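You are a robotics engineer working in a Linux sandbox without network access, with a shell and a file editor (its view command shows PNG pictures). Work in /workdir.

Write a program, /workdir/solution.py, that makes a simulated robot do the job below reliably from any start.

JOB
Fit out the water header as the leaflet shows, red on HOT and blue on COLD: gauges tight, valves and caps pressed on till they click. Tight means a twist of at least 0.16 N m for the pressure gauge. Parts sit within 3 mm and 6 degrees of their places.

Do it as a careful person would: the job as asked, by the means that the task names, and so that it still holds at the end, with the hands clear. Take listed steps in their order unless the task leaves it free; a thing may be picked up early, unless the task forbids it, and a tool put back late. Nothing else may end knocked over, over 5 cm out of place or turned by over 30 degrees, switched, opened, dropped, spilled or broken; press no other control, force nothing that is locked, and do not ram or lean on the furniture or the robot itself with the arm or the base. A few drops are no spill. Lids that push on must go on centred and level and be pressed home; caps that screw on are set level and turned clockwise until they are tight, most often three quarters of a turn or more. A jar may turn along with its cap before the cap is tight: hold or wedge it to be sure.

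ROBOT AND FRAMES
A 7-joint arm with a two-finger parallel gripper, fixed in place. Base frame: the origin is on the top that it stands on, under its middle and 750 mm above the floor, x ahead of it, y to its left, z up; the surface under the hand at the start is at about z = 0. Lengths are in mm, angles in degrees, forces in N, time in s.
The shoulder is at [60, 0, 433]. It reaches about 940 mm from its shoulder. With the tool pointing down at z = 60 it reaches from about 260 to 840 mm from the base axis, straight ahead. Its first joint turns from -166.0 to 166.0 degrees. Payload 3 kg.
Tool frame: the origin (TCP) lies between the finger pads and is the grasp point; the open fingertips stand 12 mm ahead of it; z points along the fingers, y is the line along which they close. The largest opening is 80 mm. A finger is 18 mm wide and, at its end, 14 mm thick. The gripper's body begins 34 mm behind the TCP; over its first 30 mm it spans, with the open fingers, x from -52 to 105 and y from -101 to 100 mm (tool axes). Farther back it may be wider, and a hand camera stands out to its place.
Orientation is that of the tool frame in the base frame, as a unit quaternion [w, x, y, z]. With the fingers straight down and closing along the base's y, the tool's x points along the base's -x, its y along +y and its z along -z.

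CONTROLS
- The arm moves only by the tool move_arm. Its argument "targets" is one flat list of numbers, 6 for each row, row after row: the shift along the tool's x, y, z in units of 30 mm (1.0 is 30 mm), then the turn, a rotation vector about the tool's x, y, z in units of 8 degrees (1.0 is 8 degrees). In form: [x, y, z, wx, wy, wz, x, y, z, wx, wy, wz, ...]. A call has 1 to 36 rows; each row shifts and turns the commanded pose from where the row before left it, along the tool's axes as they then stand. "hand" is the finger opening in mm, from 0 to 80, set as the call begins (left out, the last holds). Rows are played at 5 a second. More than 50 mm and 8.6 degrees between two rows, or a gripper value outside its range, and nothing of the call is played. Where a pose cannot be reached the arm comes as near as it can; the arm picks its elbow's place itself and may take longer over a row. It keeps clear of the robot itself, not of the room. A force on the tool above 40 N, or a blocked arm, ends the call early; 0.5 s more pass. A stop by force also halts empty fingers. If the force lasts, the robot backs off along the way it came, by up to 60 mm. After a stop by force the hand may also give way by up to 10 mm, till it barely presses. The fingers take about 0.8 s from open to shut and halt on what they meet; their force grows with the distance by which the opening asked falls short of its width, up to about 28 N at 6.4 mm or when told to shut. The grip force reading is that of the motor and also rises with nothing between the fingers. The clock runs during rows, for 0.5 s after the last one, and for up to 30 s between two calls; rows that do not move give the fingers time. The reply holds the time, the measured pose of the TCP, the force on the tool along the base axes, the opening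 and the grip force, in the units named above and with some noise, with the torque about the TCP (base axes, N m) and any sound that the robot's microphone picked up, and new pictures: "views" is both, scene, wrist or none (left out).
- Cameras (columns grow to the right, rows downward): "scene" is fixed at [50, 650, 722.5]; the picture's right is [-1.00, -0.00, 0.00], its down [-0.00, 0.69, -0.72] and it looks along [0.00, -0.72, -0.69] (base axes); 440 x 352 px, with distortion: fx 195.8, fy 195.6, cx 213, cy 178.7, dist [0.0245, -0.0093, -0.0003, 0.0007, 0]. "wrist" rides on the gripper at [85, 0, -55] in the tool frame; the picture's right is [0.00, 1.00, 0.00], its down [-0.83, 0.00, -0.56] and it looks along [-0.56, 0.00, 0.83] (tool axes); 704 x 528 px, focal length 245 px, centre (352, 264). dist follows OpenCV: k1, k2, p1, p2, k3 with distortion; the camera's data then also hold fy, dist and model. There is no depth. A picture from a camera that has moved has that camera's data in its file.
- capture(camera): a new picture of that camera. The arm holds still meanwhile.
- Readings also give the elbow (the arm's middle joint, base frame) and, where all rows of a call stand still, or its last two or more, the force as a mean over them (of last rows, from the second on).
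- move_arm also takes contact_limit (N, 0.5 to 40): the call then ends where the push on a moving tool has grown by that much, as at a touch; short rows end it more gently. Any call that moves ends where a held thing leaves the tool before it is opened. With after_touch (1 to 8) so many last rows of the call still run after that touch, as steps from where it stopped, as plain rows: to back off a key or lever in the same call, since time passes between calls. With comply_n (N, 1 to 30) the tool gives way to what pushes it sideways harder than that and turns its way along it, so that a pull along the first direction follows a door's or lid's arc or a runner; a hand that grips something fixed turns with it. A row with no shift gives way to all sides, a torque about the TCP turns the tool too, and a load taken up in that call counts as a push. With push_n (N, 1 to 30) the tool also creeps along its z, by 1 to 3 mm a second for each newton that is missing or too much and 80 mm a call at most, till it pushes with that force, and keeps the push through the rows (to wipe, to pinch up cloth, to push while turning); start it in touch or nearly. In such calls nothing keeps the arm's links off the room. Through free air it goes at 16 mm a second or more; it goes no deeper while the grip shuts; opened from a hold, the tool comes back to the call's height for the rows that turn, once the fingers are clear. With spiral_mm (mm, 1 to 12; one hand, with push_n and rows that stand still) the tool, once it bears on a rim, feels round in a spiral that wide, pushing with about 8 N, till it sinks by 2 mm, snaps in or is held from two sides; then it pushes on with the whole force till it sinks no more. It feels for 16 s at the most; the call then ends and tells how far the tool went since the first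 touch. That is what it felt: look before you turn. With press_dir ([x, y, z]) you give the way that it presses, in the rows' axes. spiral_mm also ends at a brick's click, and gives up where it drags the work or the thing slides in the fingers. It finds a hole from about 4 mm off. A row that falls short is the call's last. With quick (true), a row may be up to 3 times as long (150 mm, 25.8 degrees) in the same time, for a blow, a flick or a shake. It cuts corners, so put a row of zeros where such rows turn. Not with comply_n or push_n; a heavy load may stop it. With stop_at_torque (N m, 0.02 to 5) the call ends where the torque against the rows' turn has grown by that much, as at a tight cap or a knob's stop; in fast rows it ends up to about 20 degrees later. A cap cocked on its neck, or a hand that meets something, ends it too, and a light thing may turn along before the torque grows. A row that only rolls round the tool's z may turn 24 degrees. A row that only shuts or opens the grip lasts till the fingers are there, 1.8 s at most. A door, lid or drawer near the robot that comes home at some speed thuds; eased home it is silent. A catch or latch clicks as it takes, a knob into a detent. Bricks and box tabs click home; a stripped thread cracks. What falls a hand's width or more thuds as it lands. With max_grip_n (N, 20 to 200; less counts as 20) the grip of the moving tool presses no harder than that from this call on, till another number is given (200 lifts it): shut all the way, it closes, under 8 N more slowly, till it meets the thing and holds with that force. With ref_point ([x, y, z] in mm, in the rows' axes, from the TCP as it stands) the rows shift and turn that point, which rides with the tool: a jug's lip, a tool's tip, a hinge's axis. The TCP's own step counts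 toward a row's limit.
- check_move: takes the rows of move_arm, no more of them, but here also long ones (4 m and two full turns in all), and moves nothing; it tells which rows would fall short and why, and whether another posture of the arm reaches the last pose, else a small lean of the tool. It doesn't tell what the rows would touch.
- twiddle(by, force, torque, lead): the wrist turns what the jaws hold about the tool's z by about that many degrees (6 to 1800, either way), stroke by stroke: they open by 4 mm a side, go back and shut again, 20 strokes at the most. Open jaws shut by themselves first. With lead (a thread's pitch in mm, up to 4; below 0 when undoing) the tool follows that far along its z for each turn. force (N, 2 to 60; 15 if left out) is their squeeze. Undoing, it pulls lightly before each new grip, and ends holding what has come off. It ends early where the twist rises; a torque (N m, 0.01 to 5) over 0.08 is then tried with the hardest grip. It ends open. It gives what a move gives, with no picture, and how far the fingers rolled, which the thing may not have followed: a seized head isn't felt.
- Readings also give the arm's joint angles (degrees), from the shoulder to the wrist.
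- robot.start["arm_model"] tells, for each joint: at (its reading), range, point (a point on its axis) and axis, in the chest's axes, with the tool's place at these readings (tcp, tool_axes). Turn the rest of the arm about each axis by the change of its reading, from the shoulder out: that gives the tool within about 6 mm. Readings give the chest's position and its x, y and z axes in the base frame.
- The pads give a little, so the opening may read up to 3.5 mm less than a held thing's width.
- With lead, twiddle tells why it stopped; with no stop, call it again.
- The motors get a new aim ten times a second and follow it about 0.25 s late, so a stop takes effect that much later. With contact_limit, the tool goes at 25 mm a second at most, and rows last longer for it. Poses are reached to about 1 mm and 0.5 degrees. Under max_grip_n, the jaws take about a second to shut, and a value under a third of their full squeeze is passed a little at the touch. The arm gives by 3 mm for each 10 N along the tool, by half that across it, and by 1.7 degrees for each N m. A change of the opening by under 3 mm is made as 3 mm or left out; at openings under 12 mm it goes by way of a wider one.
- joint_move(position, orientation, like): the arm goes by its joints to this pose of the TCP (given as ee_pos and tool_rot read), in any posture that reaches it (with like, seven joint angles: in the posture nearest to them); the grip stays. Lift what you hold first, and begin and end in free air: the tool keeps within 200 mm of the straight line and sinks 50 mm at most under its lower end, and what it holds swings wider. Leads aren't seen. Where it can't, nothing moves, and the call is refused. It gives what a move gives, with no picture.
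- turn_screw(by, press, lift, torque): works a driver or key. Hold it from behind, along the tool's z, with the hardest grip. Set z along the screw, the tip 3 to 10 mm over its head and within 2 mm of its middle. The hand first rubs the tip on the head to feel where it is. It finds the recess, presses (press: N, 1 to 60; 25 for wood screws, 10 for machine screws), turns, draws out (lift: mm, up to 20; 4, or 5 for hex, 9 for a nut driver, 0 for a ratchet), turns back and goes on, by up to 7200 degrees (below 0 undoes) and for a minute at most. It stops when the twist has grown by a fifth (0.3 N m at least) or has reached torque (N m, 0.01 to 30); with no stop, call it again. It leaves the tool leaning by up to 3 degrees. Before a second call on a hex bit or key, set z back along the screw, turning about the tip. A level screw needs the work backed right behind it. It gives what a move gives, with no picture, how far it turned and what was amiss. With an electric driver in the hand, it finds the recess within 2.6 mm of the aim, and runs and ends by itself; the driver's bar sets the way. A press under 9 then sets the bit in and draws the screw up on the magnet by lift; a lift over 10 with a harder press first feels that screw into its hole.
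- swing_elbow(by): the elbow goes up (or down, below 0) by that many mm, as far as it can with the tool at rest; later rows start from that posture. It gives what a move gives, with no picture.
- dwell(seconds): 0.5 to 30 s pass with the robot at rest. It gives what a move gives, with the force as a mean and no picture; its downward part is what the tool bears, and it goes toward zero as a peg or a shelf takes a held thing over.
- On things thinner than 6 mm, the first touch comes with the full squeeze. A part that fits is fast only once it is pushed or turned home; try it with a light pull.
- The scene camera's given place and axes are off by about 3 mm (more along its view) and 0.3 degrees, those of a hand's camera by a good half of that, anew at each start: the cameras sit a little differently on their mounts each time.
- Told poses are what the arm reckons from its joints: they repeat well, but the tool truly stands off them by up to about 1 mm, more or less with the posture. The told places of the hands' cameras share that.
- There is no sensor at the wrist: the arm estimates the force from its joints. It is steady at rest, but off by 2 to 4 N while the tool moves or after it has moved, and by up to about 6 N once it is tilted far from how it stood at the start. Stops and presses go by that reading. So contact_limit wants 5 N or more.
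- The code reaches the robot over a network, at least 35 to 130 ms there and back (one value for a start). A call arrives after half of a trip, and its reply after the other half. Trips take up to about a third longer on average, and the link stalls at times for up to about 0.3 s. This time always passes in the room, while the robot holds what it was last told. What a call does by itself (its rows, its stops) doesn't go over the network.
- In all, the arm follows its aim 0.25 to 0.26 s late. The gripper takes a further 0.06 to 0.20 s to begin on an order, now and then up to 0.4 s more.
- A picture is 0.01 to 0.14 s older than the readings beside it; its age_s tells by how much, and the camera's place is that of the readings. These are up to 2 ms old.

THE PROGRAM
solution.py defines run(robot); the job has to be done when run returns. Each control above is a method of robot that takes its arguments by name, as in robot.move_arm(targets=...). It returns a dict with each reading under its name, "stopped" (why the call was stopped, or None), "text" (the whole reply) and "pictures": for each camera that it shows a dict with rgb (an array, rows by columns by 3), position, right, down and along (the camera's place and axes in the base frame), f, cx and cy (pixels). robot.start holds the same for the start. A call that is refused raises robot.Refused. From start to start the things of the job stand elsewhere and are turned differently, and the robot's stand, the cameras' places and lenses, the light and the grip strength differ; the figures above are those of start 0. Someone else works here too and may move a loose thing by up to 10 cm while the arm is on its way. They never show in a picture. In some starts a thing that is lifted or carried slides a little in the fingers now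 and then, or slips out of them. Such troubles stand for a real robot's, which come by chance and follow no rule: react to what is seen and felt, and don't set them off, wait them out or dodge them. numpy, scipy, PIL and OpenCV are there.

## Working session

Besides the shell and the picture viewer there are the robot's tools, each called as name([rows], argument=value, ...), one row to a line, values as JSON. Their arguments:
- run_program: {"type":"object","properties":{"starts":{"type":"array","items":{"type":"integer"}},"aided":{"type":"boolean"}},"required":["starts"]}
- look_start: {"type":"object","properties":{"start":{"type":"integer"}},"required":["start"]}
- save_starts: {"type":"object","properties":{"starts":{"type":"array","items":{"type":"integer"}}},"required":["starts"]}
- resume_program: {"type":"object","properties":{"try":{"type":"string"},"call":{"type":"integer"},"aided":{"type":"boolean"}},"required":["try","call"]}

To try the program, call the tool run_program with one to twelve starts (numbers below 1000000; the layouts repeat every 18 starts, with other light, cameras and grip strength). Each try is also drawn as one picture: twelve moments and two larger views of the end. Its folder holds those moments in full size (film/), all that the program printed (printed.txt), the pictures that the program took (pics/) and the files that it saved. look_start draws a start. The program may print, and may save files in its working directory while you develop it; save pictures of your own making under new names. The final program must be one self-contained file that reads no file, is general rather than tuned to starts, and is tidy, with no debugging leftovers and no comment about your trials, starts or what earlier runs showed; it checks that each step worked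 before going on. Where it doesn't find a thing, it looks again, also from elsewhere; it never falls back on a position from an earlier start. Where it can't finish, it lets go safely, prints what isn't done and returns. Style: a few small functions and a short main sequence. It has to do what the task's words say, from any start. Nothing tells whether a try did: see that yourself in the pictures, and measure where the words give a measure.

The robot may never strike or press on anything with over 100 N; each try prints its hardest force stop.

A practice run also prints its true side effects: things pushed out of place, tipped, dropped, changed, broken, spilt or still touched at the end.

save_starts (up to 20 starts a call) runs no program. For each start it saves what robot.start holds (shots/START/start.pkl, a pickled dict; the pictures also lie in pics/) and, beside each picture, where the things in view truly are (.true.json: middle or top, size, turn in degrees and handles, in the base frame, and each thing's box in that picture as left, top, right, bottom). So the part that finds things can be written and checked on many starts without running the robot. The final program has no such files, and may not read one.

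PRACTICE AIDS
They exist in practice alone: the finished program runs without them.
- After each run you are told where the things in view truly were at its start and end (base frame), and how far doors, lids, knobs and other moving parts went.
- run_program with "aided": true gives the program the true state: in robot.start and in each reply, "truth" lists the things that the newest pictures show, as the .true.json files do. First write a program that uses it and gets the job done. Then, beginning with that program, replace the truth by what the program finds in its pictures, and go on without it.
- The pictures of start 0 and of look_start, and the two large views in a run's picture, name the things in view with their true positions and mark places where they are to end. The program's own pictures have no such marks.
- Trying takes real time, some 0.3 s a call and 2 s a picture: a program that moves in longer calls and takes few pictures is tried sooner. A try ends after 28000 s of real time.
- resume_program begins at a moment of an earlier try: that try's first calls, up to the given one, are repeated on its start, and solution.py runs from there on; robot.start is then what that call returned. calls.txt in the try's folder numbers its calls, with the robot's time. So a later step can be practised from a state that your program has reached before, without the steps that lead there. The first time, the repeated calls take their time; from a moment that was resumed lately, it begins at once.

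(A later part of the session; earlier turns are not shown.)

```bash
cd /workdir; cat dev/lib.py dev/shapefit.py dev/t3.py dev/t4.py dev/sheet.py
```

```text
import sys,glob,json,os
src=''.join(open(f).read() for f in sorted(glob.glob('/workdir/src/*.py')))
exec(compile(src,'allsrc','exec'))
np.set_printoptions(precision=2,suppress=True,linewidth=160)
def loadpic(path):
    c=json.load(open(path+'.json')); c['rgb']=cv2.imread(path+'.png')[:,:,::-1].copy(); return c
def pics(run):
    return [f[:-4] for f in sorted(glob.glob(f'/workdir/runs/{run}/pics/*wrist.png'),key=lambda f:int(os.path.basename(f).split('_')[0]))]
def overlay(view,items,sc=2,crop=None,found=False,gain=1.2):
    im=cv2.resize(np.clip(view.rgb[:,:,::-1]*255*gain,0,255).astype(np.uint8),None,fx=sc,fy=sc,interpolation=cv2.INTER_CUBIC)
    for shape,T in items:
        pts,out,a,b=shape.outline(apply(inverse(T),view.camera[:3,3]),view.focal)
        for p in view.project(apply(T,pts)):
            if abs(p).max()<2000: cv2.circle(im,tuple((((p+.5)*sc-.5)*16).astype(int)),8,(0,255,0),-1,cv2.LINE_AA,4)
        if found:
            P,q,n,w=find_borders(view,shape,T,3)
            for p in q[w>.3]: cv2.circle(im,tuple((((p+.5)*sc-.5)*16).astype(int)),8,(255,0,255),-1,cv2.LINE_AA,4)
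    if crop: im=im[int(crop[1]*sc):int(crop[3]*sc),int(crop[0]*sc):int(crop[2]*sc)]
    return im
def grid(ims,nc,name='a'):
    ims=list(ims)
    while len(ims)%nc: ims.append(ims[0]*0)
    cv2.imwrite(f'/workdir/view/{name}.png',np.vstack([np.hstack(ims[i:i+nc]) for i in range(0,len(ims),nc)]))
from scipy.spatial import cKDTree
def edge_index(shape,step):
    idx=[]
    for pi,piece in enumerate(shape.pieces):
        for ei,(a,b,i,j) in enumerate(piece.edges):
            n=max(1,round(np.linalg.norm(b-a)/step))
            idx+=[(pi,ei,t) for t in (np.arange(n)+.5)/n]
    return idx
def edge_points(pieces,idx):
    return np.array([pieces[p].edges[e][0]*(1-t)+pieces[p].edges[e][1]*t for p,e,t in idx])
def shapefit(build,d,free,groups,mounts,step=3,reaches=(6,4,3,2,2),mount_slack=(2,2,2,.2,.2,.2),view_slack=None,clear=None):
    """groups: list of dict(views, T, slack, mount key, intool)"""
    keys=list(mounts)
    for reach in reaches:
        shape=Shape(build(d),step,50); idx=edge_index(shape,step); P0=edge_points(shape.pieces,idx)
        D=np.array([(edge_points(build({**d,k:d[k]+.01}),idx)-P0)/.01 for k in free]).reshape(len(free),-1,3) if free else np.zeros((0,len(P0),3))
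        tree=cKDTree(np.c_[P0,shape.edges[:,15]*50])
        nf=len(free); N=nf+6*len(keys)+6*len(groups); 
        nv=sum(len(g['views']) for g in groups) if view_slack else 0
        obs=[];vi=0
        for gi,g in enumerate(groups):
            for v in g['views']:
                if not hasattr(v,'off'): v.off=np.zeros(3)
                v.set_mount(pose(mounts[g['key']][:3],mounts[g['key']][3:])); v.camera=shifted(v.camera,v.off)
                T=v.tool@g['T'] if g.get('intool') else g['T']
                pts,out,inner,outer=shape.outline(apply(inverse(T),v.camera[:3,3]),v.focal)
                b=find_borders(v,shape,T,reach,clear)
                if len(b[0]):
                    paint=inner[cKDTree(pts).query(b[0])[1]]
                    ii=tree.query(np.c_[b[0],paint*50])[1]
                    obs.append((gi,v,b,ii,vi))
                vi+=1
        x=np.zeros(N+3*nv)
        for it in range(4):
            Hs=np.zeros((len(x),len(x)));gr=np.zeros(len(x));allr=[]
            for gi,v,b,ii,vi in obs:
                g=groups[gi];k=keys.index(g['key'])
                cols=np.r_[0:nf,nf+6*k:nf+6*k+6,nf+6*len(keys)+6*gi:nf+6*len(keys)+6*gi+6,(np.arange(N+3*vi,N+3*vi+3) if nv else [])].astype(int)
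                def res(y):
                    m=mounts[g['key']]+y[nf:nf+6]; T=nudged(g['T'],level_frame(g['T']),y[nf+6:nf+12])
                    if g.get('intool'): T=v.tool@T
                    cam=shifted(v.told@pose(m[:3],m[3:]),v.off+(y[nf+12:] if nv else 0))
                    return misfit(v,(b[0]+np.tensordot(y[:nf],D[:,ii],1),)+b[1:],T,cam)
                y=x[cols];r=res(y);J=np.array([(res(y+e*1e-3)-r)/1e-3 for e in np.eye(len(y))]).T
                w=1/(1+(r/(reach/4))**2); Hs[np.ix_(cols,cols)]+=J.T@(J*w[:,None]);gr[cols]+=J.T@(w*r);allr.append(r[b[3]>.5])
            sl=np.r_[[3]*nf,np.tile(mount_slack,len(keys)),np.concatenate([g['slack'] for g in groups]),[view_slack]*(3*nv)].astype(float)
            cur=np.r_[[0]*nf,np.concatenate([mounts[k] for k in keys]),[0]*(6*len(groups)),np.concatenate([v.off for g in groups for v in g['views']]) if nv else []]
            W=4
            x-=np.linalg.solve(Hs+np.diag(W/sl**2),gr+W*(x+cur)/sl**2)
        for i,k in enumerate(free): d[k]=round(float(d[k]+x[i]),2)
        for i,k in enumerate(keys): mounts[k]=mounts[k]+x[nf+6*i:nf+6*i+6]
        vi=0
        for gi,g in enumerate(groups):
            g['T']=nudged(g['T'],level_frame(g['T']),x[nf+6*len(keys)+6*gi:][:6])
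            for v in g['views']:
                if nv: v.off=v.off+x[N+3*vi:N+3*vi+3]
                v.set_mount(pose(mounts[g['key']][:3],mounts[g['key']][3:])); v.camera=shifted(v.camera,v.off); vi+=1
        r=np.concatenate(allr); print(reach,len(r),'med',np.median(abs(r)).round(3),'>1px',(abs(r)>1).mean().round(3))
    return d
exec(open('/workdir/dev/lib.py').read())
import time
for n in range(6):
    V=[View(loadpic(p),80) for p in pics(f'008_start{n}')]
    t=time.time();T=find_header(V); s,d=match(V,HEADER,[T]); print(n,T[:3,3],heading(T[:,0]),s/d,time.time()-t)
exec(open('/workdir/dev/lib.py').read()); exec(open('/workdir/dev/shapefit.py').read())
fs=[f'runs/004_start1/pics/{n}_wrist' for n in ('024','026','028','031')]+pics('003_start1')+['runs/005_start1/pics/002_wrist','runs/005_start1/pics/004_wrist']
V=[View(loadpic(p),80) for p in fs]
d=dict(header_pieces.__defaults__[0]); M={1:np.zeros(6)}
G=[dict(views=V,T=pose((452.6,169.9,0),Z*-45),slack=(5,5,.001,.001,.001,1),key=1)]
d=shapefit(header_pieces,d,[k for k in d if k not in('st',)],G,M,reaches=(8,6,4,3,2,2),view_slack=.3)
print(d,M,G[0]['T'][:3,3],heading(G[0]['T'][:,0]),[v.off for v in V])
H=Shape(header_pieces(d),2,50)
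grid([overlay(V[0],[(H,G[0]['T'])],2.8,(0,40,704,310)),overlay(V[2],[(H,G[0]['T'])],2.8,(0,0,704,370))],1)
import sys,glob,cv2,numpy as np,os
run=sys.argv[1]; crop=eval(sys.argv[2]); sc=float(sys.argv[3]); nc=int(sys.argv[4])
fs=sorted(glob.glob(f'runs/{run}*/pics/*wrist.png'),key=lambda f:int(os.path.basename(f).split('_')[0]))
if len(sys.argv)>5: fs=[fs[i] for i in eval(sys.argv[5])]
ims=[]
for f in fs:
    a=cv2.imread(f)[crop[1]:crop[3],crop[0]:crop[2]]; a=cv2.resize(a,None,fx=sc,fy=sc,interpolation=cv2.INTER_CUBIC if sc>1 else cv2.INTER_AREA)
    cv2.putText(a,os.path.basename(f).split('_')[0],(3,16),0,.55,(0,255,255),2); ims.append(a)
while len(ims)%nc: ims.append(ims[0]*0)
cv2.imwrite('view/a.png',np.vstack([np.hstack(ims[i:i+nc]) for i in range(0,len(ims),nc)]))
print(len(fs))
```

run_program(starts=[0,1,2,3,4,5,6,7,8])

```text
start 0: the program ran to its end; ended at 56 s after 43 calls; force stops 0; side effects: none; picture: runs/009_start0/film.png
truly, at the start (base frame, mm): red pipe stub middle [168.0, 206.0, 45.0], turned -54.0 degrees; red pipe stub middle [138.0, 247.0, 45.0], turned -54.0 degrees; red pipe stub middle [108.0, 287.0, 45.0], turned -54.0 degrees; blue pipe stub middle [613.0, -141.0, 45.0], turned -49.0 degrees; blue pipe stub middle [645.0, -179.0, 45.0], turned -49.0 degrees; blue pipe stub middle [678.0, -217.0, 45.0], turned -49.0 degrees; red valve middle [290.0, -40.0, 11.0], turned 161.0 degrees; test cap middle [-44.0, 380.0, 14.0], turned -163.0 degrees; red valve middle [368.0, 22.0, 11.0], turned -43.0 degrees; test cap middle [303.0, 236.0, 14.0], turned 136.0 degrees; red valve middle [107.0, 422.0, 11.0], turned -120.0 degrees; test cap middle [259.0, 317.0, 14.0], turned -18.0 degrees; blue valve middle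 [649.0, -36.0, 11.0], turned -48.0 degrees; test cap middle [419.0, -134.0, 14.0], turned 32.0 degrees; blue valve middle [676.0, -342.0, 11.0], turned -168.0 degrees; test cap middle [436.0, -38.0, 14.0], turned -14.0 degrees
truly, at the end (base frame, mm): red pipe stub middle [168.0, 206.0, 45.0], turned -54.0 degrees; red pipe stub middle [138.0, 247.0, 45.0], turned -54.0 degrees; red pipe stub middle [108.0, 287.0, 45.0], turned -54.0 degrees; red valve middle [290.0, -40.0, 11.0], turned 161.0 degrees; test cap middle [-44.0, 380.0, 14.0], turned -163.0 degrees; red valve middle [368.0, 22.0, 11.0], turned -43.0 degrees; test cap middle [303.0, 236.0, 14.0], turned 136.0 degrees; red valve middle [107.0, 422.0, 11.0], turned -120.0 degrees; test cap middle [259.0, 317.0, 14.0], turned -18.0 degrees; test cap middle [436.0, -38.0, 14.0], turned -14.0 degrees; blue valve middle [346.0, -136.0, 11.0], turned -48.0 degrees; pressure gauge middle [235.0, 415.0, 19.0], turned 106.0 degrees; pressure gauge middle [323.0, -247.0, 19.0], turned 51.0 degrees; header leaflet middle [452.0, 433.0, 133.0], turned -44.0 degrees; pipe block middle [138.0, 247.0, 12.0], turned -54.0 degrees
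[418.13 134.39  -0.12] 44.86312758582759

start 1: the program ran to its end; ended at 62 s after 43 calls; force stops 0; side effects: none; picture: runs/009_start1/film.png
truly, at the start (base frame, mm): red pipe stub middle [271.0, 188.0, 45.0], turned -70.0 degrees; red pipe stub middle [255.0, 235.0, 45.0], turned -70.0 degrees; red pipe stub middle [238.0, 282.0, 45.0], turned -70.0 degrees; blue pipe stub middle [614.0, -107.0, 45.0], turned -14.0 degrees; blue pipe stub middle [662.0, -119.0, 45.0], turned -14.0 degrees; blue pipe stub middle [711.0, -131.0, 45.0], turned -14.0 degrees; red valve middle [351.0, 65.0, 11.0], turned 16.0 degrees; test cap middle [148.0, 311.0, 14.0], turned -118.0 degrees; red valve middle [261.0, 459.0, 11.0], turned -163.0 degrees; test cap middle [300.0, 113.0, 14.0], turned 69.0 degrees; red valve middle [300.0, 361.0, 11.0], turned 19.0 degrees; test cap middle [377.0, 329.0, 14.0], turned 15.0 degrees; blue valve middle [447.0, -246.0, 11.0], turned 88.0 degrees; test cap middle [544.0, -397.0, 14.0], turned -176.0 degrees; blue valve middle [731.0, -274.0, 11.0], turned -173.0 degrees; test cap middle [350.0, -115.0, 14.0], turned 81.0 degrees
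truly, at the end (base frame, mm): red pipe stub middle [271.0, 188.0, 45.0], turned -70.0 degrees; red pipe stub middle [255.0, 235.0, 45.0], turned -70.0 degrees; red pipe stub middle [238.0, 282.0, 45.0], turned -70.0 degrees; blue pipe stub middle [614.0, -107.0, 45.0], turned -14.0 degrees; blue pipe stub middle [662.0, -119.0, 45.0], turned -14.0 degrees; blue pipe stub middle [711.0, -131.0, 45.0], turned -14.0 degrees; red valve middle [351.0, 65.0, 11.0], turned 16.0 degrees; test cap middle [148.0, 311.0, 14.0], turned -118.0 degrees; red valve middle [261.0, 459.0, 11.0], turned -163.0 degrees; test cap middle [300.0, 113.0, 14.0], turned 69.0 degrees; red valve middle [300.0, 361.0, 11.0], turned 19.0 degrees; test cap middle [377.0, 329.0, 14.0], turned 15.0 degrees; blue valve middle [447.0, -246.0, 11.0], turned 88.0 degrees; test cap middle [544.0, -397.0, 14.0], turned -176.0 degrees; blue valve middle [731.0, -274.0, 11.0], turned -173.0 degrees; test cap middle [350.0, -115.0, 14.0], turned 81.0 degrees
[452.95 169.27  -2.98] 44.94716507987068

start 2: the program ran to its end; ended at 58 s after 43 calls; force stops 0; side effects: none; picture: runs/009_start2/film.png
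truly, at the start (base frame, mm): red pipe stub middle [166.0, 449.0, 45.0], turned -45.0 degrees; red pipe stub middle [131.0, 484.0, 45.0], turned -45.0 degrees; red pipe stub middle [95.0, 520.0, 45.0], turned -45.0 degrees; blue pipe stub middle [508.0, 85.0, 45.0], turned -45.0 degrees; blue pipe stub middle [543.0, 50.0, 45.0], turned -45.0 degrees; blue pipe stub middle [579.0, 15.0, 45.0], turned -45.0 degrees; red valve middle [191.0, 206.0, 11.0], turned -109.0 degrees; test cap middle [42.0, 329.0, 14.0], turned -72.0 degrees; red valve middle [93.0, 632.0, 11.0], turned -87.0 degrees; test cap middle [244.0, 460.0, 14.0], turned 42.0 degrees; red valve middle [205.0, 524.0, 11.0], turned -90.0 degrees; test cap middle [-63.0, 400.0, 14.0], turned 99.0 degrees; blue valve middle [560.0, 156.0, 11.0], turned -46.0 degrees; test cap middle [373.0, 86.0, 14.0], turned 79.0 degrees; blue valve middle [698.0, 20.0, 11.0], turned -5.0 degrees; test cap middle [267.0, 90.0, 14.0], turned 77.0 degrees
truly, at the end (base frame, mm): red pipe stub middle [166.0, 449.0, 45.0], turned -45.0 degrees; red pipe stub middle [131.0, 484.0, 45.0], turned -45.0 degrees; red pipe stub middle [95.0, 520.0, 45.0], turned -45.0 degrees; blue pipe stub middle [508.0, 85.0, 45.0], turned -45.0 degrees; blue pipe stub middle [543.0, 50.0, 45.0], turned -45.0 degrees; blue pipe stub middle [579.0, 15.0, 45.0], turned -45.0 degrees; test cap middle [42.0, 329.0, 14.0], turned -72.0 degrees; red valve middle [93.0, 632.0, 11.0], turned -87.0 degrees; test cap middle [244.0, 460.0, 14.0], turned 42.0 degrees; red valve middle [205.0, 524.0, 11.0], turned -90.0 degrees; test cap middle [-63.0, 400.0, 14.0], turned 99.0 degrees; blue valve middle [560.0, 156.0, 11.0], turned -46.0 degrees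; test cap middle [373.0, 86.0, 14.0], turned 79.0 degrees; blue valve middle [698.0, 20.0, 11.0], turned -5.0 degrees; test cap middle [267.0, 90.0, 14.0], turned 77.0 degrees; blue valve middle [551.0, -194.0, 11.0], turned 23.0 degrees
[312.53 313.02  -7.46] 45.020947224039226

start 3: the program ran to its end; ended at 57 s after 43 calls; force stops 0; side effects: none; picture: runs/009_start3/film.png
truly, at the start (base frame, mm): red pipe stub middle [108.0, 277.0, 45.0], turned -22.0 degrees; red pipe stub middle [62.0, 295.0, 45.0], turned -22.0 degrees; red pipe stub middle [16.0, 314.0, 45.0], turned -22.0 degrees; blue pipe stub middle [470.0, 448.0, 45.0], turned -11.0 degrees; blue pipe stub middle [519.0, 438.0, 45.0], turned -11.0 degrees; blue pipe stub middle [568.0, 429.0, 45.0], turned -11.0 degrees; red valve middle [258.0, 265.0, 11.0], turned -129.0 degrees; test cap middle [-128.0, 371.0, 14.0], turned 98.0 degrees; red valve middle [15.0, 415.0, 11.0], turned 151.0 degrees; test cap middle [333.0, 310.0, 14.0], turned 100.0 degrees; red valve middle [-218.0, 403.0, 11.0], turned 97.0 degrees; test cap middle [-76.0, 395.0, 14.0], turned -128.0 degrees; blue valve middle [672.0, 327.0, 11.0], turned 156.0 degrees; test cap middle [496.0, 316.0, 14.0], turned 55.0 degrees; blue valve middle [521.0, 175.0, 11.0], turned -172.0 degrees; test cap middle [526.0, 249.0, 14.0], turned 29.0 degrees
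truly, at the end (base frame, mm): red pipe stub middle [108.0, 277.0, 45.0], turned -22.0 degrees; blue pipe stub middle [470.0, 448.0, 45.0], turned -11.0 degrees; blue pipe stub middle [519.0, 438.0, 45.0], turned -11.0 degrees; blue pipe stub middle [568.0, 429.0, 45.0], turned -11.0 degrees; red valve middle [258.0, 265.0, 11.0], turned -129.0 degrees; red valve middle [15.0, 415.0, 11.0], turned 151.0 degrees; test cap middle [333.0, 310.0, 14.0], turned 100.0 degrees; red valve middle [-218.0, 403.0, 11.0], turned 97.0 degrees; test cap middle [-76.0, 395.0, 14.0], turned -128.0 degrees; blue valve middle [672.0, 327.0, 11.0], turned 156.0 degrees; test cap middle [496.0, 316.0, 14.0], turned 55.0 degrees; blue valve middle [521.0, 175.0, 11.0], turned -172.0 degrees; test cap middle [526.0, 249.0, 14.0], turned 29.0 degrees; blue valve middle [784.0, 251.0, 11.0], turned 128.0 degrees; test cap middle [562.0, 310.0, 14.0], turned 75.0 degrees; pressure gauge middle [-260.0, 284.0, 19.0], turned 152.0 degrees
[200.05 441.2   -4.71] 90.00272811912008

start 4: the program ran to its end; ended at 62 s after 43 calls; force stops 0; side effects: none; picture: runs/009_start4/film.png
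truly, at the start (base frame, mm): red pipe stub middle [392.0, 214.0, 45.0], turned -49.0 degrees; red pipe stub middle [359.0, 252.0, 45.0], turned -49.0 degrees; red pipe stub middle [326.0, 290.0, 45.0], turned -49.0 degrees; blue pipe stub middle [754.0, -78.0, 45.0], turned -38.0 degrees; blue pipe stub middle [793.0, -109.0, 45.0], turned -38.0 degrees; blue pipe stub middle [833.0, -139.0, 45.0], turned -38.0 degrees; red valve middle [328.0, -121.0, 11.0], turned 24.0 degrees; test cap middle [537.0, -58.0, 14.0], turned 34.0 degrees; red valve middle [154.0, 398.0, 11.0], turned 143.0 degrees; test cap middle [267.0, 58.0, 14.0], turned -7.0 degrees; red valve middle [388.0, 342.0, 11.0], turned 4.0 degrees; test cap middle [285.0, 133.0, 14.0], turned 9.0 degrees; blue valve middle [628.0, -211.0, 11.0], turned 58.0 degrees; test cap middle [495.0, -25.0, 14.0], turned -101.0 degrees; blue valve middle [684.0, -158.0, 11.0], turned 151.0 degrees; test cap middle [603.0, -371.0, 14.0], turned 171.0 degrees
truly, at the end (base frame, mm): red pipe stub middle [392.0, 214.0, 45.0], turned -49.0 degrees; red pipe stub middle [359.0, 252.0, 45.0], turned -49.0 degrees; red pipe stub middle [326.0, 290.0, 45.0], turned -49.0 degrees; blue pipe stub middle [754.0, -78.0, 45.0], turned -38.0 degrees; blue pipe stub middle [793.0, -109.0, 45.0], turned -38.0 degrees; blue pipe stub middle [833.0, -139.0, 45.0], turned -38.0 degrees; red valve middle [328.0, -121.0, 11.0], turned 24.0 degrees; test cap middle [537.0, -58.0, 14.0], turned 34.0 degrees; red valve middle [154.0, 398.0, 11.0], turned 143.0 degrees; test cap middle [267.0, 58.0, 14.0], turned -7.0 degrees; red valve middle [388.0, 342.0, 11.0], turned 4.0 degrees; test cap middle [285.0, 133.0, 14.0],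 turned 9.0 degrees; blue valve middle [628.0, -211.0, 11.0], turned 58.0 degrees; test cap middle [495.0, -25.0, 14.0], turned -101.0 degrees; blue valve middle [684.0, -158.0, 11.0], turned 151.0 degrees; test cap middle [603.0, -371.0, 14.0], turned 171.0 degrees
[522.45 100.5   -0.03] 45.11395747564096

start 5: the program ran to its end; ended at 61 s after 43 calls; force stops 0; side effects: none; picture: runs/009_start5/film.png
truly, at the start (base frame, mm): red pipe stub middle [284.0, 271.0, 45.0], turned -51.0 degrees; red pipe stub middle [252.0, 310.0, 45.0], turned -51.0 degrees; red pipe stub middle [221.0, 349.0, 45.0], turned -51.0 degrees; blue pipe stub middle [628.0, -76.0, 45.0], turned -51.0 degrees; blue pipe stub middle [659.0, -115.0, 45.0], turned -51.0 degrees; blue pipe stub middle [691.0, -153.0, 45.0], turned -51.0 degrees; red valve middle [287.0, -38.0, 11.0], turned 126.0 degrees; test cap middle [212.0, 192.0, 14.0], turned 96.0 degrees; red valve middle [170.0, 435.0, 11.0], turned 48.0 degrees; test cap middle [319.0, 337.0, 14.0], turned -87.0 degrees; red valve middle [132.0, 270.0, 11.0], turned -157.0 degrees; test cap middle [-55.0, 263.0, 14.0], turned 82.0 degrees; blue valve middle [574.0, -191.0, 11.0], turned -5.0 degrees; test cap middle [462.0, -51.0, 14.0], turned 109.0 degrees; blue valve middle [383.0, -219.0, 11.0], turned -123.0 degrees; test cap middle [381.0, 32.0, 14.0], turned 84.0 degrees
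truly, at the end (base frame, mm): red pipe stub middle [284.0, 271.0, 45.0], turned -51.0 degrees; red pipe stub middle [252.0, 310.0, 45.0], turned -51.0 degrees; red pipe stub middle [221.0, 349.0, 45.0], turned -51.0 degrees; red valve middle [287.0, -38.0, 11.0], turned 126.0 degrees; test cap middle [212.0, 192.0, 14.0], turned 96.0 degrees; red valve middle [170.0, 435.0, 11.0], turned 48.0 degrees; test cap middle [319.0, 337.0, 14.0], turned -87.0 degrees; red valve middle [132.0, 270.0, 11.0], turned -157.0 degrees; test cap middle [-55.0, 263.0, 14.0], turned 82.0 degrees; blue valve middle [383.0, -219.0, 11.0], turned -123.0 degrees; test cap middle [381.0, 32.0, 14.0], turned 84.0 degrees; blue valve middle [393.0, -314.0, 11.0], turned 129.0 degrees; pressure gauge middle [268.0, 123.0, 19.0], turned 175.0 degrees; header leaflet middle [500.0, 370.0, 133.0], turned -45.0 degrees; pipe block middle [252.0, 310.0, 12.0], turned -51.0 degrees
[420.83 134.5   -0.84] 44.924630088678676

start 6: the program ran to its end; ended at 61 s after 43 calls; force stops 0; side effects: none; picture: runs/009_start6/film.png
truly, at the start (base frame, mm): red pipe stub middle [272.0, 343.0, 45.0], turned -45.0 degrees; red pipe stub middle [237.0, 378.0, 45.0], turned -45.0 degrees; red pipe stub middle [202.0, 414.0, 45.0], turned -45.0 degrees; blue pipe stub middle [653.0, -15.0, 45.0], turned -54.0 degrees; blue pipe stub middle [682.0, -56.0, 45.0], turned -54.0 degrees; blue pipe stub middle [711.0, -96.0, 45.0], turned -54.0 degrees; red valve middle [297.0, 436.0, 11.0], turned 105.0 degrees; test cap middle [288.0, 164.0, 14.0], turned 165.0 degrees; red valve middle [334.0, 85.0, 11.0], turned 110.0 degrees; test cap middle [223.0, 57.0, 14.0], turned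 -43.0 degrees; red valve middle [170.0, 293.0, 11.0], turned -24.0 degrees; test cap middle [42.0, 334.0, 14.0], turned -28.0 degrees; blue valve middle [362.0, -24.0, 11.0], turned -86.0 degrees; test cap middle [484.0, -1.0, 14.0], turned 152.0 degrees; blue valve middle [521.0, -80.0, 11.0], turned -71.0 degrees; test cap middle [489.0, -167.0, 14.0], turned 168.0 degrees
truly, at the end (base frame, mm): red pipe stub middle [272.0, 343.0, 45.0], turned -45.0 degrees; red pipe stub middle [237.0, 378.0, 45.0], turned -45.0 degrees; red pipe stub middle [202.0, 414.0, 45.0], turned -45.0 degrees; blue pipe stub middle [653.0, -15.0, 45.0], turned -54.0 degrees; blue pipe stub middle [682.0, -56.0, 45.0], turned -54.0 degrees; blue pipe stub middle [711.0, -96.0, 45.0], turned -54.0 degrees; red valve middle [297.0, 436.0, 11.0], turned 105.0 degrees; test cap middle [288.0, 164.0, 14.0], turned 165.0 degrees; red valve middle [334.0, 85.0, 11.0], turned 110.0 degrees; test cap middle [223.0, 57.0, 14.0], turned -43.0 degrees; red valve middle [170.0, 293.0, 11.0], turned -24.0 degrees; test cap middle [42.0, 334.0, 14.0], turned -28.0 degrees; blue valve middle [362.0, -24.0, 11.0], turned -86.0 degrees; test cap middle [484.0, -1.0, 14.0], turned 152.0 degrees; blue valve middle [521.0, -80.0, 11.0], turned -71.0 degrees; test cap middle [489.0, -167.0, 14.0], turned 168.0 degrees
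[415.75 205.48   1.41] 45.170824296208636

start 7: the program ran to its end; ended at 59 s after 43 calls; force stops 0; side effects: none; picture: runs/009_start7/film.png
truly, at the start (base frame, mm): red pipe stub middle [435.0, -50.0, 45.0], turned -90.0 degrees; red pipe stub middle [435.0, 0.0, 45.0], turned -90.0 degrees; red pipe stub middle [435.0, 50.0, 45.0], turned -90.0 degrees; blue pipe stub middle [399.0, -529.0, 45.0], turned -102.0 degrees; blue pipe stub middle [388.0, -577.0, 45.0], turned -102.0 degrees; blue pipe stub middle [377.0, -626.0, 45.0], turned -102.0 degrees; red valve middle [288.0, -283.0, 11.0], turned 98.0 degrees; test cap middle [309.0, -167.0, 14.0], turned -19.0 degrees; red valve middle [257.0, 135.0, 11.0], turned -28.0 degrees; test cap middle [507.0, -51.0, 14.0], turned 59.0 degrees; red valve middle [498.0, 13.0, 11.0], turned -148.0 degrees; test cap middle [335.0, -40.0, 14.0], turned -94.0 degrees; blue valve middle [288.0, -241.0, 11.0], turned -79.0 degrees; test cap middle [155.0, -383.0, 14.0], turned 32.0 degrees; blue valve middle [252.0, -388.0, 11.0], turned 68.0 degrees; test cap middle [495.0, -624.0, 14.0], turned -156.0 degrees
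truly, at the end (base frame, mm): red pipe stub middle [435.0, -50.0, 45.0], turned -90.0 degrees; red pipe stub middle [435.0, 0.0, 45.0], turned -90.0 degrees; red pipe stub middle [435.0, 50.0, 45.0], turned -90.0 degrees; blue pipe stub middle [399.0, -529.0, 45.0], turned -102.0 degrees; blue pipe stub middle [388.0, -577.0, 45.0], turned -102.0 degrees; blue pipe stub middle [377.0, -626.0, 45.0], turned -102.0 degrees; red valve middle [288.0, -283.0, 11.0], turned 98.0 degrees; test cap middle [309.0, -167.0, 14.0], turned -19.0 degrees; red valve middle [257.0, 135.0, 11.0], turned -28.0 degrees; test cap middle [507.0, -51.0, 14.0], turned 59.0 degrees; red valve middle [498.0, 13.0, 11.0], turned -148.0 degrees; test cap middle [335.0, -40.0, 14.0], turned -94.0 degrees; blue valve middle [288.0, -241.0, 11.0], turned -79.0 degrees; test cap middle [155.0, -383.0, 14.0], turned 32.0 degrees; blue valve middle [252.0, -388.0, 11.0], turned 68.0 degrees; test cap middle [495.0, -624.0, 14.0], turned -156.0 degrees
[ 438.76 -250.01   -1.38] -0.04910459020876208

start 8: the program ran to its end; ended at 58 s after 43 calls; force stops 0; side effects: none; picture: runs/009_start8/film.png
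truly, at the start (base frame, mm): red pipe stub middle [315.0, 212.0, 45.0], turned -96.0 degrees; red pipe stub middle [320.0, 262.0, 45.0], turned -96.0 degrees; red pipe stub middle [326.0, 311.0, 45.0], turned -96.0 degrees; blue pipe stub middle [468.0, -200.0, 45.0], turned -105.0 degrees; blue pipe stub middle [456.0, -248.0, 45.0], turned -105.0 degrees; blue pipe stub middle [443.0, -297.0, 45.0], turned -105.0 degrees; red valve middle [413.0, 383.0, 11.0], turned -19.0 degrees; test cap middle [254.0, 142.0, 14.0], turned -136.0 degrees; red valve middle [425.0, 526.0, 11.0], turned -24.0 degrees; test cap middle [335.0, 85.0, 14.0], turned 178.0 degrees; red valve middle [504.0, 276.0, 11.0], turned -92.0 degrees; test cap middle [334.0, 152.0, 14.0], turned 152.0 degrees; blue valve middle [208.0, -444.0, 11.0], turned -148.0 degrees; test cap middle [256.0, -70.0, 14.0], turned -176.0 degrees; blue valve middle [129.0, -193.0, 11.0], turned -70.0 degrees; test cap middle [201.0, 51.0, 14.0], turned -108.0 degrees
truly, at the end (base frame, mm): red pipe stub middle [315.0, 212.0, 45.0], turned -96.0 degrees; red pipe stub middle [320.0, 262.0, 45.0], turned -96.0 degrees; red pipe stub middle [326.0, 311.0, 45.0], turned -96.0 degrees; blue pipe stub middle [468.0, -200.0, 45.0], turned -105.0 degrees; blue pipe stub middle [456.0, -248.0, 45.0], turned -105.0 degrees; blue pipe stub middle [443.0, -297.0, 45.0], turned -105.0 degrees; red valve middle [413.0, 383.0, 11.0], turned -19.0 degrees; test cap middle [254.0, 142.0, 14.0], turned -136.0 degrees; red valve middle [425.0, 526.0, 11.0], turned -24.0 degrees; test cap middle [335.0, 85.0, 14.0], turned 178.0 degrees; red valve middle [504.0, 276.0, 11.0], turned -92.0 degrees; test cap middle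 [334.0, 152.0, 14.0], turned 152.0 degrees; blue valve middle [208.0, -444.0, 11.0], turned -148.0 degrees; test cap middle [256.0, -70.0, 14.0], turned -176.0 degrees; blue valve middle [129.0, -193.0, 11.0], turned -70.0 degrees; test cap middle [201.0, 51.0, 14.0], turned -108.0 degrees
[438.88  98.12   0.84] -0.048539610525559516
```

run_program(starts=[9,10,11,12,13,14,15,16,17])

```text
start 9: the program ran to its end; ended at 60 s after 43 calls; force stops 0; side effects: none; picture: runs/010_start9/film.png
truly, at the start (base frame, mm): red pipe stub middle [426.0, -9.0, 45.0], turned -97.0 degrees; red pipe stub middle [432.0, 41.0, 45.0], turned -97.0 degrees; red pipe stub middle [438.0, 90.0, 45.0], turned -97.0 degrees; blue pipe stub middle [407.0, -478.0, 45.0], turned -101.0 degrees; blue pipe stub middle [397.0, -527.0, 45.0], turned -101.0 degrees; blue pipe stub middle [388.0, -576.0, 45.0], turned -101.0 degrees; red valve middle [518.0, 88.0, 11.0], turned 143.0 degrees; test cap middle [477.0, 219.0, 14.0], turned 157.0 degrees; red valve middle [296.0, -81.0, 11.0], turned 118.0 degrees; test cap middle [213.0, 171.0, 14.0], turned 3.0 degrees; red valve middle [515.0, -17.0, 11.0], turned -176.0 degrees; test cap middle [322.0, 121.0, 14.0], turned -123.0 degrees; blue valve middle [333.0, -281.0, 12.0], turned -15.0 degrees; test cap middle [207.0, -314.0, 14.0], turned 87.0 degrees; blue valve middle [326.0, -734.0, 11.0], turned 180.0 degrees; blue valve middle [266.0, -503.0, 11.0], turned -179.0 degrees
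truly, at the end (base frame, mm): red pipe stub middle [426.0, -9.0, 45.0], turned -97.0 degrees; red pipe stub middle [432.0, 41.0, 45.0], turned -97.0 degrees; red pipe stub middle [438.0, 90.0, 45.0], turned -97.0 degrees; blue pipe stub middle [407.0, -478.0, 45.0], turned -101.0 degrees; blue pipe stub middle [397.0, -527.0, 45.0], turned -101.0 degrees; blue pipe stub middle [388.0, -576.0, 45.0], turned -101.0 degrees; red valve middle [518.0, 88.0, 11.0], turned 143.0 degrees; test cap middle [477.0, 219.0, 14.0], turned 157.0 degrees; red valve middle [296.0, -81.0, 11.0], turned 118.0 degrees; test cap middle [213.0, 171.0, 14.0], turned 3.0 degrees; red valve middle [515.0, -17.0, 11.0], turned -176.0 degrees; test cap middle [322.0, 121.0, 14.0], turned -123.0 degrees; blue valve middle [333.0, -281.0, 12.0], turned -15.0 degrees; test cap middle [207.0, -314.0, 14.0], turned 87.0 degrees; blue valve middle [326.0, -734.0, 11.0], turned 180.0 degrees; blue valve middle [266.0, -503.0, 11.0], turned -179.0 degrees
[ 441.65 -199.56   -2.89] 0.18711052115369098

start 10: the program ran to its end; ended at 56 s after 43 calls; force stops 0; side effects: none; picture: runs/010_start10/film.png
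truly, at the start (base frame, mm): red pipe stub middle [427.0, 281.0, 45.0], turned -81.0 degrees; red pipe stub middle [420.0, 331.0, 45.0], turned -81.0 degrees; red pipe stub middle [412.0, 380.0, 45.0], turned -81.0 degrees; blue pipe stub middle [360.0, -189.0, 45.0], turned -95.0 degrees; blue pipe stub middle [355.0, -238.0, 45.0], turned -95.0 degrees; blue pipe stub middle [351.0, -288.0, 45.0], turned -95.0 degrees; red valve middle [230.0, 412.0, 11.0], turned -12.0 degrees; test cap middle [367.0, 481.0, 14.0], turned 77.0 degrees; red valve middle [517.0, 511.0, 11.0], turned -92.0 degrees; test cap middle [284.0, 83.0, 14.0], turned -63.0 degrees; red valve middle [509.0, 288.0, 11.0], turned 79.0 degrees; test cap middle [259.0, 537.0, 14.0], turned 159.0 degrees; blue valve middle [105.0, -281.0, 11.0], turned 66.0 degrees; test cap middle [495.0, -183.0, 14.0], turned -88.0 degrees; blue valve middle [484.0, -380.0, 11.0], turned 80.0 degrees; test cap middle [287.0, -3.0, 14.0], turned 54.0 degrees
truly, at the end (base frame, mm): red pipe stub middle [427.0, 281.0, 45.0], turned -81.0 degrees; red pipe stub middle [420.0, 331.0, 45.0], turned -81.0 degrees; red pipe stub middle [412.0, 380.0, 45.0], turned -81.0 degrees; blue pipe stub middle [360.0, -189.0, 45.0], turned -95.0 degrees; blue pipe stub middle [355.0, -238.0, 45.0], turned -95.0 degrees; blue pipe stub middle [351.0, -288.0, 45.0], turned -95.0 degrees; red valve middle [230.0, 412.0, 11.0], turned -12.0 degrees; test cap middle [367.0, 481.0, 14.0], turned 77.0 degrees; red valve middle [517.0, 511.0, 11.0], turned -92.0 degrees; test cap middle [284.0, 83.0, 14.0], turned -63.0 degrees; red valve middle [509.0, 288.0, 11.0], turned 79.0 degrees; blue valve middle [105.0, -281.0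, 11.0], turned 66.0 degrees; test cap middle [495.0, -183.0, 14.0], turned -88.0 degrees; blue valve middle [484.0, -380.0, 11.0], turned 80.0 degrees; test cap middle [287.0, -3.0, 14.0], turned 54.0 degrees; blue valve middle [436.0, -496.0, 11.0], turned 70.0 degrees
[437.24  98.88   6.02] -0.00444186297406346

start 11: the program ran to its end; ended at 56 s after 43 calls; force stops 0; side effects: none; picture: runs/010_start11/film.png
truly, at the start (base frame, mm): red pipe stub middle [246.0, 259.0, 45.0], turned -66.0 degrees; red pipe stub middle [226.0, 305.0, 45.0], turned -66.0 degrees; red pipe stub middle [206.0, 351.0, 45.0], turned -66.0 degrees; blue pipe stub middle [710.0, -23.0, 45.0], turned -36.0 degrees; blue pipe stub middle [750.0, -52.0, 45.0], turned -36.0 degrees; blue pipe stub middle [791.0, -82.0, 45.0], turned -36.0 degrees; red valve middle [339.0, 88.0, 11.0], turned -113.0 degrees; test cap middle [279.0, 124.0, 14.0], turned -131.0 degrees; red valve middle [319.0, 393.0, 11.0], turned -4.0 degrees; test cap middle [248.0, 72.0, 14.0], turned 28.0 degrees; red valve middle [106.0, 504.0, 11.0], turned -76.0 degrees; test cap middle [220.0, 429.0, 14.0], turned 115.0 degrees; blue valve middle [572.0, -152.0, 11.0], turned -130.0 degrees; test cap middle [665.0, -234.0, 14.0], turned -66.0 degrees; blue valve middle [354.0, -63.0, 11.0], turned -170.0 degrees; test cap middle [509.0, -28.0, 14.0], turned -87.0 degrees
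truly, at the end (base frame, mm): red pipe stub middle [246.0, 259.0, 45.0], turned -66.0 degrees; red pipe stub middle [226.0, 305.0, 45.0], turned -66.0 degrees; red pipe stub middle [206.0, 351.0, 45.0], turned -66.0 degrees; blue pipe stub middle [710.0, -23.0, 45.0], turned -36.0 degrees; blue pipe stub middle [750.0, -52.0, 45.0], turned -36.0 degrees; blue pipe stub middle [791.0, -82.0, 45.0], turned -36.0 degrees; red valve middle [339.0, 88.0, 11.0], turned -113.0 degrees; test cap middle [279.0, 124.0, 14.0], turned -131.0 degrees; red valve middle [319.0, 393.0, 11.0], turned -4.0 degrees; red valve middle [106.0, 504.0, 11.0], turned -76.0 degrees; test cap middle [220.0, 429.0, 14.0], turned 115.0 degrees; blue valve middle [572.0, -152.0, 11.0], turned -130.0 degrees; test cap middle [665.0, -234.0, 14.0], turned -66.0 degrees; blue valve middle [740.0, -247.0, 11.0], turned 131.0 degrees; test cap middle [690.0, -364.0, 14.0], turned 131.0 degrees; pressure gauge middle [121.0, 265.0, 19.0], turned 100.0 degrees
[454.71 169.43  -2.01] 44.99313160853239

start 12: the program ran to its end; ended at 57 s after 43 calls; force stops 0; side effects: none; picture: runs/010_start12/film.png
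truly, at the start (base frame, mm): red pipe stub middle [435.0, 100.0, 45.0], turned -90.0 degrees; red pipe stub middle [435.0, 150.0, 45.0], turned -90.0 degrees; red pipe stub middle [435.0, 200.0, 45.0], turned -90.0 degrees; blue pipe stub middle [421.0, -411.0, 45.0], turned -92.0 degrees; blue pipe stub middle [420.0, -461.0, 45.0], turned -92.0 degrees; blue pipe stub middle [418.0, -511.0, 45.0], turned -92.0 degrees; red valve middle [285.0, -162.0, 11.0], turned -121.0 degrees; test cap middle [204.0, 113.0, 14.0], turned 132.0 degrees; red valve middle [272.0, -65.0, 11.0], turned -70.0 degrees; test cap middle [403.0, 330.0, 14.0], turned -29.0 degrees; red valve middle [522.0, 178.0, 11.0], turned -178.0 degrees; test cap middle [434.0, 408.0, 14.0], turned 125.0 degrees; blue valve middle [90.0, -385.0, 11.0], turned 86.0 degrees; test cap middle [189.0, -67.0, 14.0], turned 89.0 degrees; blue valve middle [496.0, -409.0, 11.0], turned 150.0 degrees; test cap middle [319.0, -316.0, 14.0], turned 109.0 degrees
truly, at the end (base frame, mm): red pipe stub middle [435.0, 100.0, 45.0], turned -90.0 degrees; red pipe stub middle [435.0, 150.0, 45.0], turned -90.0 degrees; red pipe stub middle [435.0, 200.0, 45.0], turned -90.0 degrees; blue pipe stub middle [421.0, -411.0, 45.0], turned -92.0 degrees; blue pipe stub middle [420.0, -461.0, 45.0], turned -92.0 degrees; blue pipe stub middle [418.0, -511.0, 45.0], turned -92.0 degrees; red valve middle [285.0, -162.0, 11.0], turned -121.0 degrees; test cap middle [204.0, 113.0, 14.0], turned 132.0 degrees; red valve middle [272.0, -65.0, 11.0], turned -70.0 degrees; test cap middle [403.0, 330.0, 14.0], turned -29.0 degrees; red valve middle [522.0, 178.0, 11.0], turned -178.0 degrees; test cap middle [434.0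, 408.0, 14.0], turned 125.0 degrees; blue valve middle [90.0, -385.0, 11.0], turned 86.0 degrees; test cap middle [189.0, -67.0, 14.0], turned 89.0 degrees; blue valve middle [496.0, -409.0, 11.0], turned 150.0 degrees; test cap middle [319.0, -316.0, 14.0], turned 109.0 degrees
[439.88 -99.74  -0.06] 0.08902051574606695

start 13: the program ran to its end; ended at 57 s after 43 calls; force stops 0; side effects: none; picture: runs/010_start13/film.png
truly, at the start (base frame, mm): red pipe stub middle [390.0, 221.0, 45.0], turned -46.0 degrees; red pipe stub middle [355.0, 257.0, 45.0], turned -46.0 degrees; red pipe stub middle [321.0, 293.0, 45.0], turned -46.0 degrees; blue pipe stub middle [739.0, -135.0, 45.0], turned -48.0 degrees; blue pipe stub middle [772.0, -172.0, 45.0], turned -48.0 degrees; blue pipe stub middle [806.0, -209.0, 45.0], turned -48.0 degrees; red valve middle [435.0, 301.0, 11.0], turned 147.0 degrees; test cap middle [396.0, -31.0, 14.0], turned -132.0 degrees; red valve middle [115.0, 334.0, 11.0], turned -48.0 degrees; test cap middle [260.0, 427.0, 14.0], turned 4.0 degrees; red valve middle [297.0, 90.0, 11.0], turned 34.0 degrees; test cap middle [244.0, 238.0, 14.0], turned -169.0 degrees; blue valve middle [549.0, -225.0, 11.0], turned 95.0 degrees; test cap middle [665.0, -351.0, 14.0], turned -17.0 degrees; blue valve middle [738.0, -404.0, 11.0], turned -124.0 degrees; test cap middle [661.0, -150.0, 14.0], turned -92.0 degrees
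truly, at the end (base frame, mm): red pipe stub middle [390.0, 221.0, 45.0], turned -46.0 degrees; red pipe stub middle [355.0, 257.0, 45.0], turned -46.0 degrees; red pipe stub middle [321.0, 293.0, 45.0], turned -46.0 degrees; blue pipe stub middle [739.0, -135.0, 45.0], turned -48.0 degrees; blue pipe stub middle [772.0, -172.0, 45.0], turned -48.0 degrees; blue pipe stub middle [806.0, -209.0, 45.0], turned -48.0 degrees; red valve middle [435.0, 301.0, 11.0], turned 147.0 degrees; test cap middle [396.0, -31.0, 14.0], turned -132.0 degrees; red valve middle [115.0, 334.0, 11.0], turned -48.0 degrees; test cap middle [260.0, 427.0, 14.0], turned 4.0 degrees; red valve middle [297.0, 90.0, 11.0], turned 34.0 degrees; test cap middle [244.0, 238.0, 14.0], turned -169.0 degrees; blue valve middle [738.0, -404.0, 11.0], turned -124.0 degrees; blue valve middle [714.0, -234.0, 11.0], turned -55.0 degrees; test cap middle [854.0, -267.0, 14.0], turned 174.0 degrees; pressure gauge middle [353.0, 382.0, 19.0], turned 79.0 degrees
[517.67  97.64   3.55] 44.81973761299901

start 14: the program ran to its end; ended at 61 s after 43 calls; force stops 0; side effects: none; picture: runs/010_start14/film.png
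truly, at the start (base frame, mm): red pipe stub middle [366.0, 265.0, 45.0], turned -46.0 degrees; red pipe stub middle [332.0, 301.0, 45.0], turned -46.0 degrees; red pipe stub middle [297.0, 337.0, 45.0], turned -46.0 degrees; blue pipe stub middle [734.0, -3.0, 45.0], turned -47.0 degrees; blue pipe stub middle [768.0, -39.0, 45.0], turned -47.0 degrees; blue pipe stub middle [802.0, -76.0, 45.0], turned -47.0 degrees; red valve middle [337.0, 111.0, 11.0], turned -97.0 degrees; test cap middle [183.0, 317.0, 14.0], turned -90.0 degrees; red valve middle [331.0, 428.0, 11.0], turned -128.0 degrees; test cap middle [392.0, 1.0, 14.0], turned 21.0 degrees; red valve middle [400.0, 342.0, 11.0], turned -165.0 degrees; test cap middle [142.0, 235.0, 14.0], turned 36.0 degrees; blue valve middle [378.0, -121.0, 11.0], turned -140.0 degrees; test cap middle [572.0, -126.0, 14.0], turned 162.0 degrees; blue valve middle [627.0, -302.0, 11.0], turned 171.0 degrees; test cap middle [702.0, -268.0, 14.0], turned 32.0 degrees
truly, at the end (base frame, mm): red pipe stub middle [366.0, 265.0, 45.0], turned -46.0 degrees; red pipe stub middle [332.0, 301.0, 45.0], turned -46.0 degrees; red pipe stub middle [297.0, 337.0, 45.0], turned -46.0 degrees; blue pipe stub middle [734.0, -3.0, 45.0], turned -47.0 degrees; blue pipe stub middle [768.0, -39.0, 45.0], turned -47.0 degrees; blue pipe stub middle [802.0, -76.0, 45.0], turned -47.0 degrees; red valve middle [337.0, 111.0, 11.0], turned -97.0 degrees; test cap middle [183.0, 317.0, 14.0], turned -90.0 degrees; red valve middle [331.0, 428.0, 11.0], turned -128.0 degrees; test cap middle [392.0, 1.0, 14.0], turned 21.0 degrees; red valve middle [400.0, 342.0, 11.0], turned -165.0 degrees; test cap middle [142.0, 235.0, 14.0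], turned 36.0 degrees; blue valve middle [378.0, -121.0, 11.0], turned -140.0 degrees; test cap middle [572.0, -126.0, 14.0], turned 162.0 degrees; blue valve middle [627.0, -302.0, 11.0], turned 171.0 degrees; test cap middle [702.0, -268.0, 14.0], turned 32.0 degrees
[486.81 133.72  -0.03] 45.06216858573595

start 15: the program ran to its end; ended at 58 s after 43 calls; force stops 0; side effects: none; picture: runs/010_start15/film.png
truly, at the start (base frame, mm): red pipe stub middle [429.0, 41.0, 45.0], turned -93.0 degrees; red pipe stub middle [431.0, 91.0, 45.0], turned -93.0 degrees; red pipe stub middle [433.0, 140.0, 45.0], turned -93.0 degrees; blue pipe stub middle [440.0, -425.0, 45.0], turned -89.0 degrees; blue pipe stub middle [441.0, -475.0, 45.0], turned -89.0 degrees; blue pipe stub middle [442.0, -525.0, 45.0], turned -89.0 degrees; red valve middle [512.0, 36.0, 11.0], turned 44.0 degrees; test cap middle [321.0, -230.0, 14.0], turned -120.0 degrees; red valve middle [219.0, -111.0, 11.0], turned -166.0 degrees; test cap middle [286.0, 52.0, 14.0], turned 28.0 degrees; red valve middle [332.0, -70.0, 14.0], turned -21.0 degrees; test cap middle [355.0, 170.0, 14.0], turned 165.0 degrees; blue valve middle [480.0, -600.0, 11.0], turned -179.0 degrees; test cap middle [337.0, -472.0, 14.0], turned -86.0 degrees; blue valve middle [234.0, -303.0, 11.0], turned 67.0 degrees; test cap middle [395.0, -663.0, 14.0], turned -6.0 degrees
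truly, at the end (base frame, mm): red pipe stub middle [429.0, 41.0, 45.0], turned -93.0 degrees; red pipe stub middle [431.0, 91.0, 45.0], turned -93.0 degrees; red pipe stub middle [433.0, 140.0, 45.0], turned -93.0 degrees; blue pipe stub middle [440.0, -425.0, 45.0], turned -89.0 degrees; blue pipe stub middle [441.0, -475.0, 45.0], turned -89.0 degrees; blue pipe stub middle [442.0, -525.0, 45.0], turned -89.0 degrees; red valve middle [512.0, 36.0, 11.0], turned 44.0 degrees; test cap middle [321.0, -230.0, 14.0], turned -120.0 degrees; red valve middle [219.0, -111.0, 11.0], turned -166.0 degrees; test cap middle [286.0, 52.0, 14.0], turned 28.0 degrees; red valve middle [332.0, -70.0, 14.0], turned -21.0 degrees; test cap middle [355.0, 170.0, 14.0], turned 165.0 degrees; blue valve middle [480.0, -600.0, 11.0], turned -179.0 degrees; test cap middle [337.0, -472.0, 14.0], turned -86.0 degrees; blue valve middle [234.0, -303.0, 11.0], turned 67.0 degrees; test cap middle [395.0, -663.0, 14.0], turned -6.0 degrees
[ 440.51 -150.51    1.13] -0.05915679886719439

start 16: the program ran to its end; ended at 65 s after 43 calls; force stops 0; side effects: none; picture: runs/010_start16/film.png
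truly, at the start (base frame, mm): red pipe stub middle [233.0, 280.0, 45.0], turned -55.0 degrees; red pipe stub middle [205.0, 321.0, 45.0], turned -55.0 degrees; red pipe stub middle [176.0, 362.0, 45.0], turned -55.0 degrees; blue pipe stub middle [581.0, -32.0, 45.0], turned -52.0 degrees; blue pipe stub middle [612.0, -71.0, 45.0], turned -52.0 degrees; blue pipe stub middle [643.0, -110.0, 45.0], turned -52.0 degrees; red valve middle [13.0, 426.0, 11.0], turned 55.0 degrees; test cap middle [251.0, -55.0, 14.0], turned 68.0 degrees; red valve middle [296.0, 365.0, 11.0], turned 143.0 degrees; red valve middle [188.0, 117.0, 11.0], turned -83.0 degrees; test cap middle [79.0, 447.0, 14.0], turned -100.0 degrees; blue valve middle [700.0, -212.0, 11.0], turned 127.0 degrees; test cap middle [345.0, 23.0, 14.0], turned -61.0 degrees; blue valve middle [763.0, -122.0, 11.0], turned 156.0 degrees; test cap middle [514.0, -293.0, 14.0], turned -11.0 degrees; blue valve middle [638.0, 33.0, 11.0], turned 77.0 degrees
truly, at the end (base frame, mm): red pipe stub middle [233.0, 280.0, 45.0], turned -55.0 degrees; red pipe stub middle [205.0, 321.0, 45.0], turned -55.0 degrees; red pipe stub middle [176.0, 362.0, 45.0], turned -55.0 degrees; blue pipe stub middle [581.0, -32.0, 45.0], turned -52.0 degrees; blue pipe stub middle [612.0, -71.0, 45.0], turned -52.0 degrees; blue pipe stub middle [643.0, -110.0, 45.0], turned -52.0 degrees; red valve middle [13.0, 426.0, 11.0], turned 55.0 degrees; test cap middle [251.0, -55.0, 14.0], turned 68.0 degrees; red valve middle [296.0, 365.0, 11.0], turned 143.0 degrees; red valve middle [188.0, 117.0, 11.0], turned -83.0 degrees; test cap middle [79.0, 447.0, 14.0], turned -100.0 degrees; blue valve middle [700.0, -212.0,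 11.0], turned 127.0 degrees; test cap middle [345.0, 23.0, 14.0], turned -61.0 degrees; blue valve middle [763.0, -122.0, 11.0], turned 156.0 degrees; test cap middle [514.0, -293.0, 14.0], turned -11.0 degrees; blue valve middle [638.0, 33.0, 11.0], turned 77.0 degrees
[380.13 169.5    1.65] 45.110168093423205

start 17: the program ran to its end; ended at 62 s after 43 calls; force stops 0; side effects: none; picture: runs/010_start17/film.png
truly, at the start (base frame, mm): red pipe stub middle [435.0, -50.0, 45.0], turned -90.0 degrees; red pipe stub middle [435.0, 0.0, 45.0], turned -90.0 degrees; red pipe stub middle [435.0, 50.0, 45.0], turned -90.0 degrees; blue pipe stub middle [447.0, -531.0, 45.0], turned -71.0 degrees; blue pipe stub middle [463.0, -578.0, 45.0], turned -71.0 degrees; blue pipe stub middle [480.0, -626.0, 45.0], turned -71.0 degrees; red valve middle [305.0, 19.0, 11.0], turned 76.0 degrees; test cap middle [311.0, -285.0, 14.0], turned -72.0 degrees; red valve middle [228.0, -136.0, 11.0], turned -176.0 degrees; test cap middle [492.0, -93.0, 14.0], turned 8.0 degrees; red valve middle [330.0, -213.0, 12.0], turned -41.0 degrees; test cap middle [304.0, -51.0, 14.0], turned -24.0 degrees; blue valve middle [301.0, -602.0, 11.0], turned -109.0 degrees; test cap middle [212.0, -346.0, 14.0], turned -162.0 degrees; blue valve middle [289.0, -467.0, 11.0], turned -88.0 degrees; test cap middle [287.0, -404.0, 14.0], turned -168.0 degrees
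truly, at the end (base frame, mm): red pipe stub middle [435.0, -50.0, 45.0], turned -90.0 degrees; red pipe stub middle [435.0, 0.0, 45.0], turned -90.0 degrees; red pipe stub middle [435.0, 50.0, 45.0], turned -90.0 degrees; blue pipe stub middle [447.0, -531.0, 45.0], turned -71.0 degrees; blue pipe stub middle [463.0, -578.0, 45.0], turned -71.0 degrees; blue pipe stub middle [480.0, -626.0, 45.0], turned -71.0 degrees; red valve middle [305.0, 19.0, 11.0], turned 76.0 degrees; test cap middle [311.0, -285.0, 14.0], turned -72.0 degrees; red valve middle [228.0, -136.0, 11.0], turned -176.0 degrees; test cap middle [492.0, -93.0, 14.0], turned 8.0 degrees; red valve middle [330.0, -213.0, 12.0], turned -41.0 degrees; test cap middle [304.0, -51.0, 14.0], turned -24.0 degrees; blue valve middle [301.0, -602.0, 11.0], turned -109.0 degrees; test cap middle [212.0, -346.0, 14.0], turned -162.0 degrees; blue valve middle [289.0, -467.0, 11.0], turned -88.0 degrees; test cap middle [287.0, -404.0, 14.0], turned -168.0 degrees
[ 441.1  -248.65   -3.2 ] 0.2224945679066898
```

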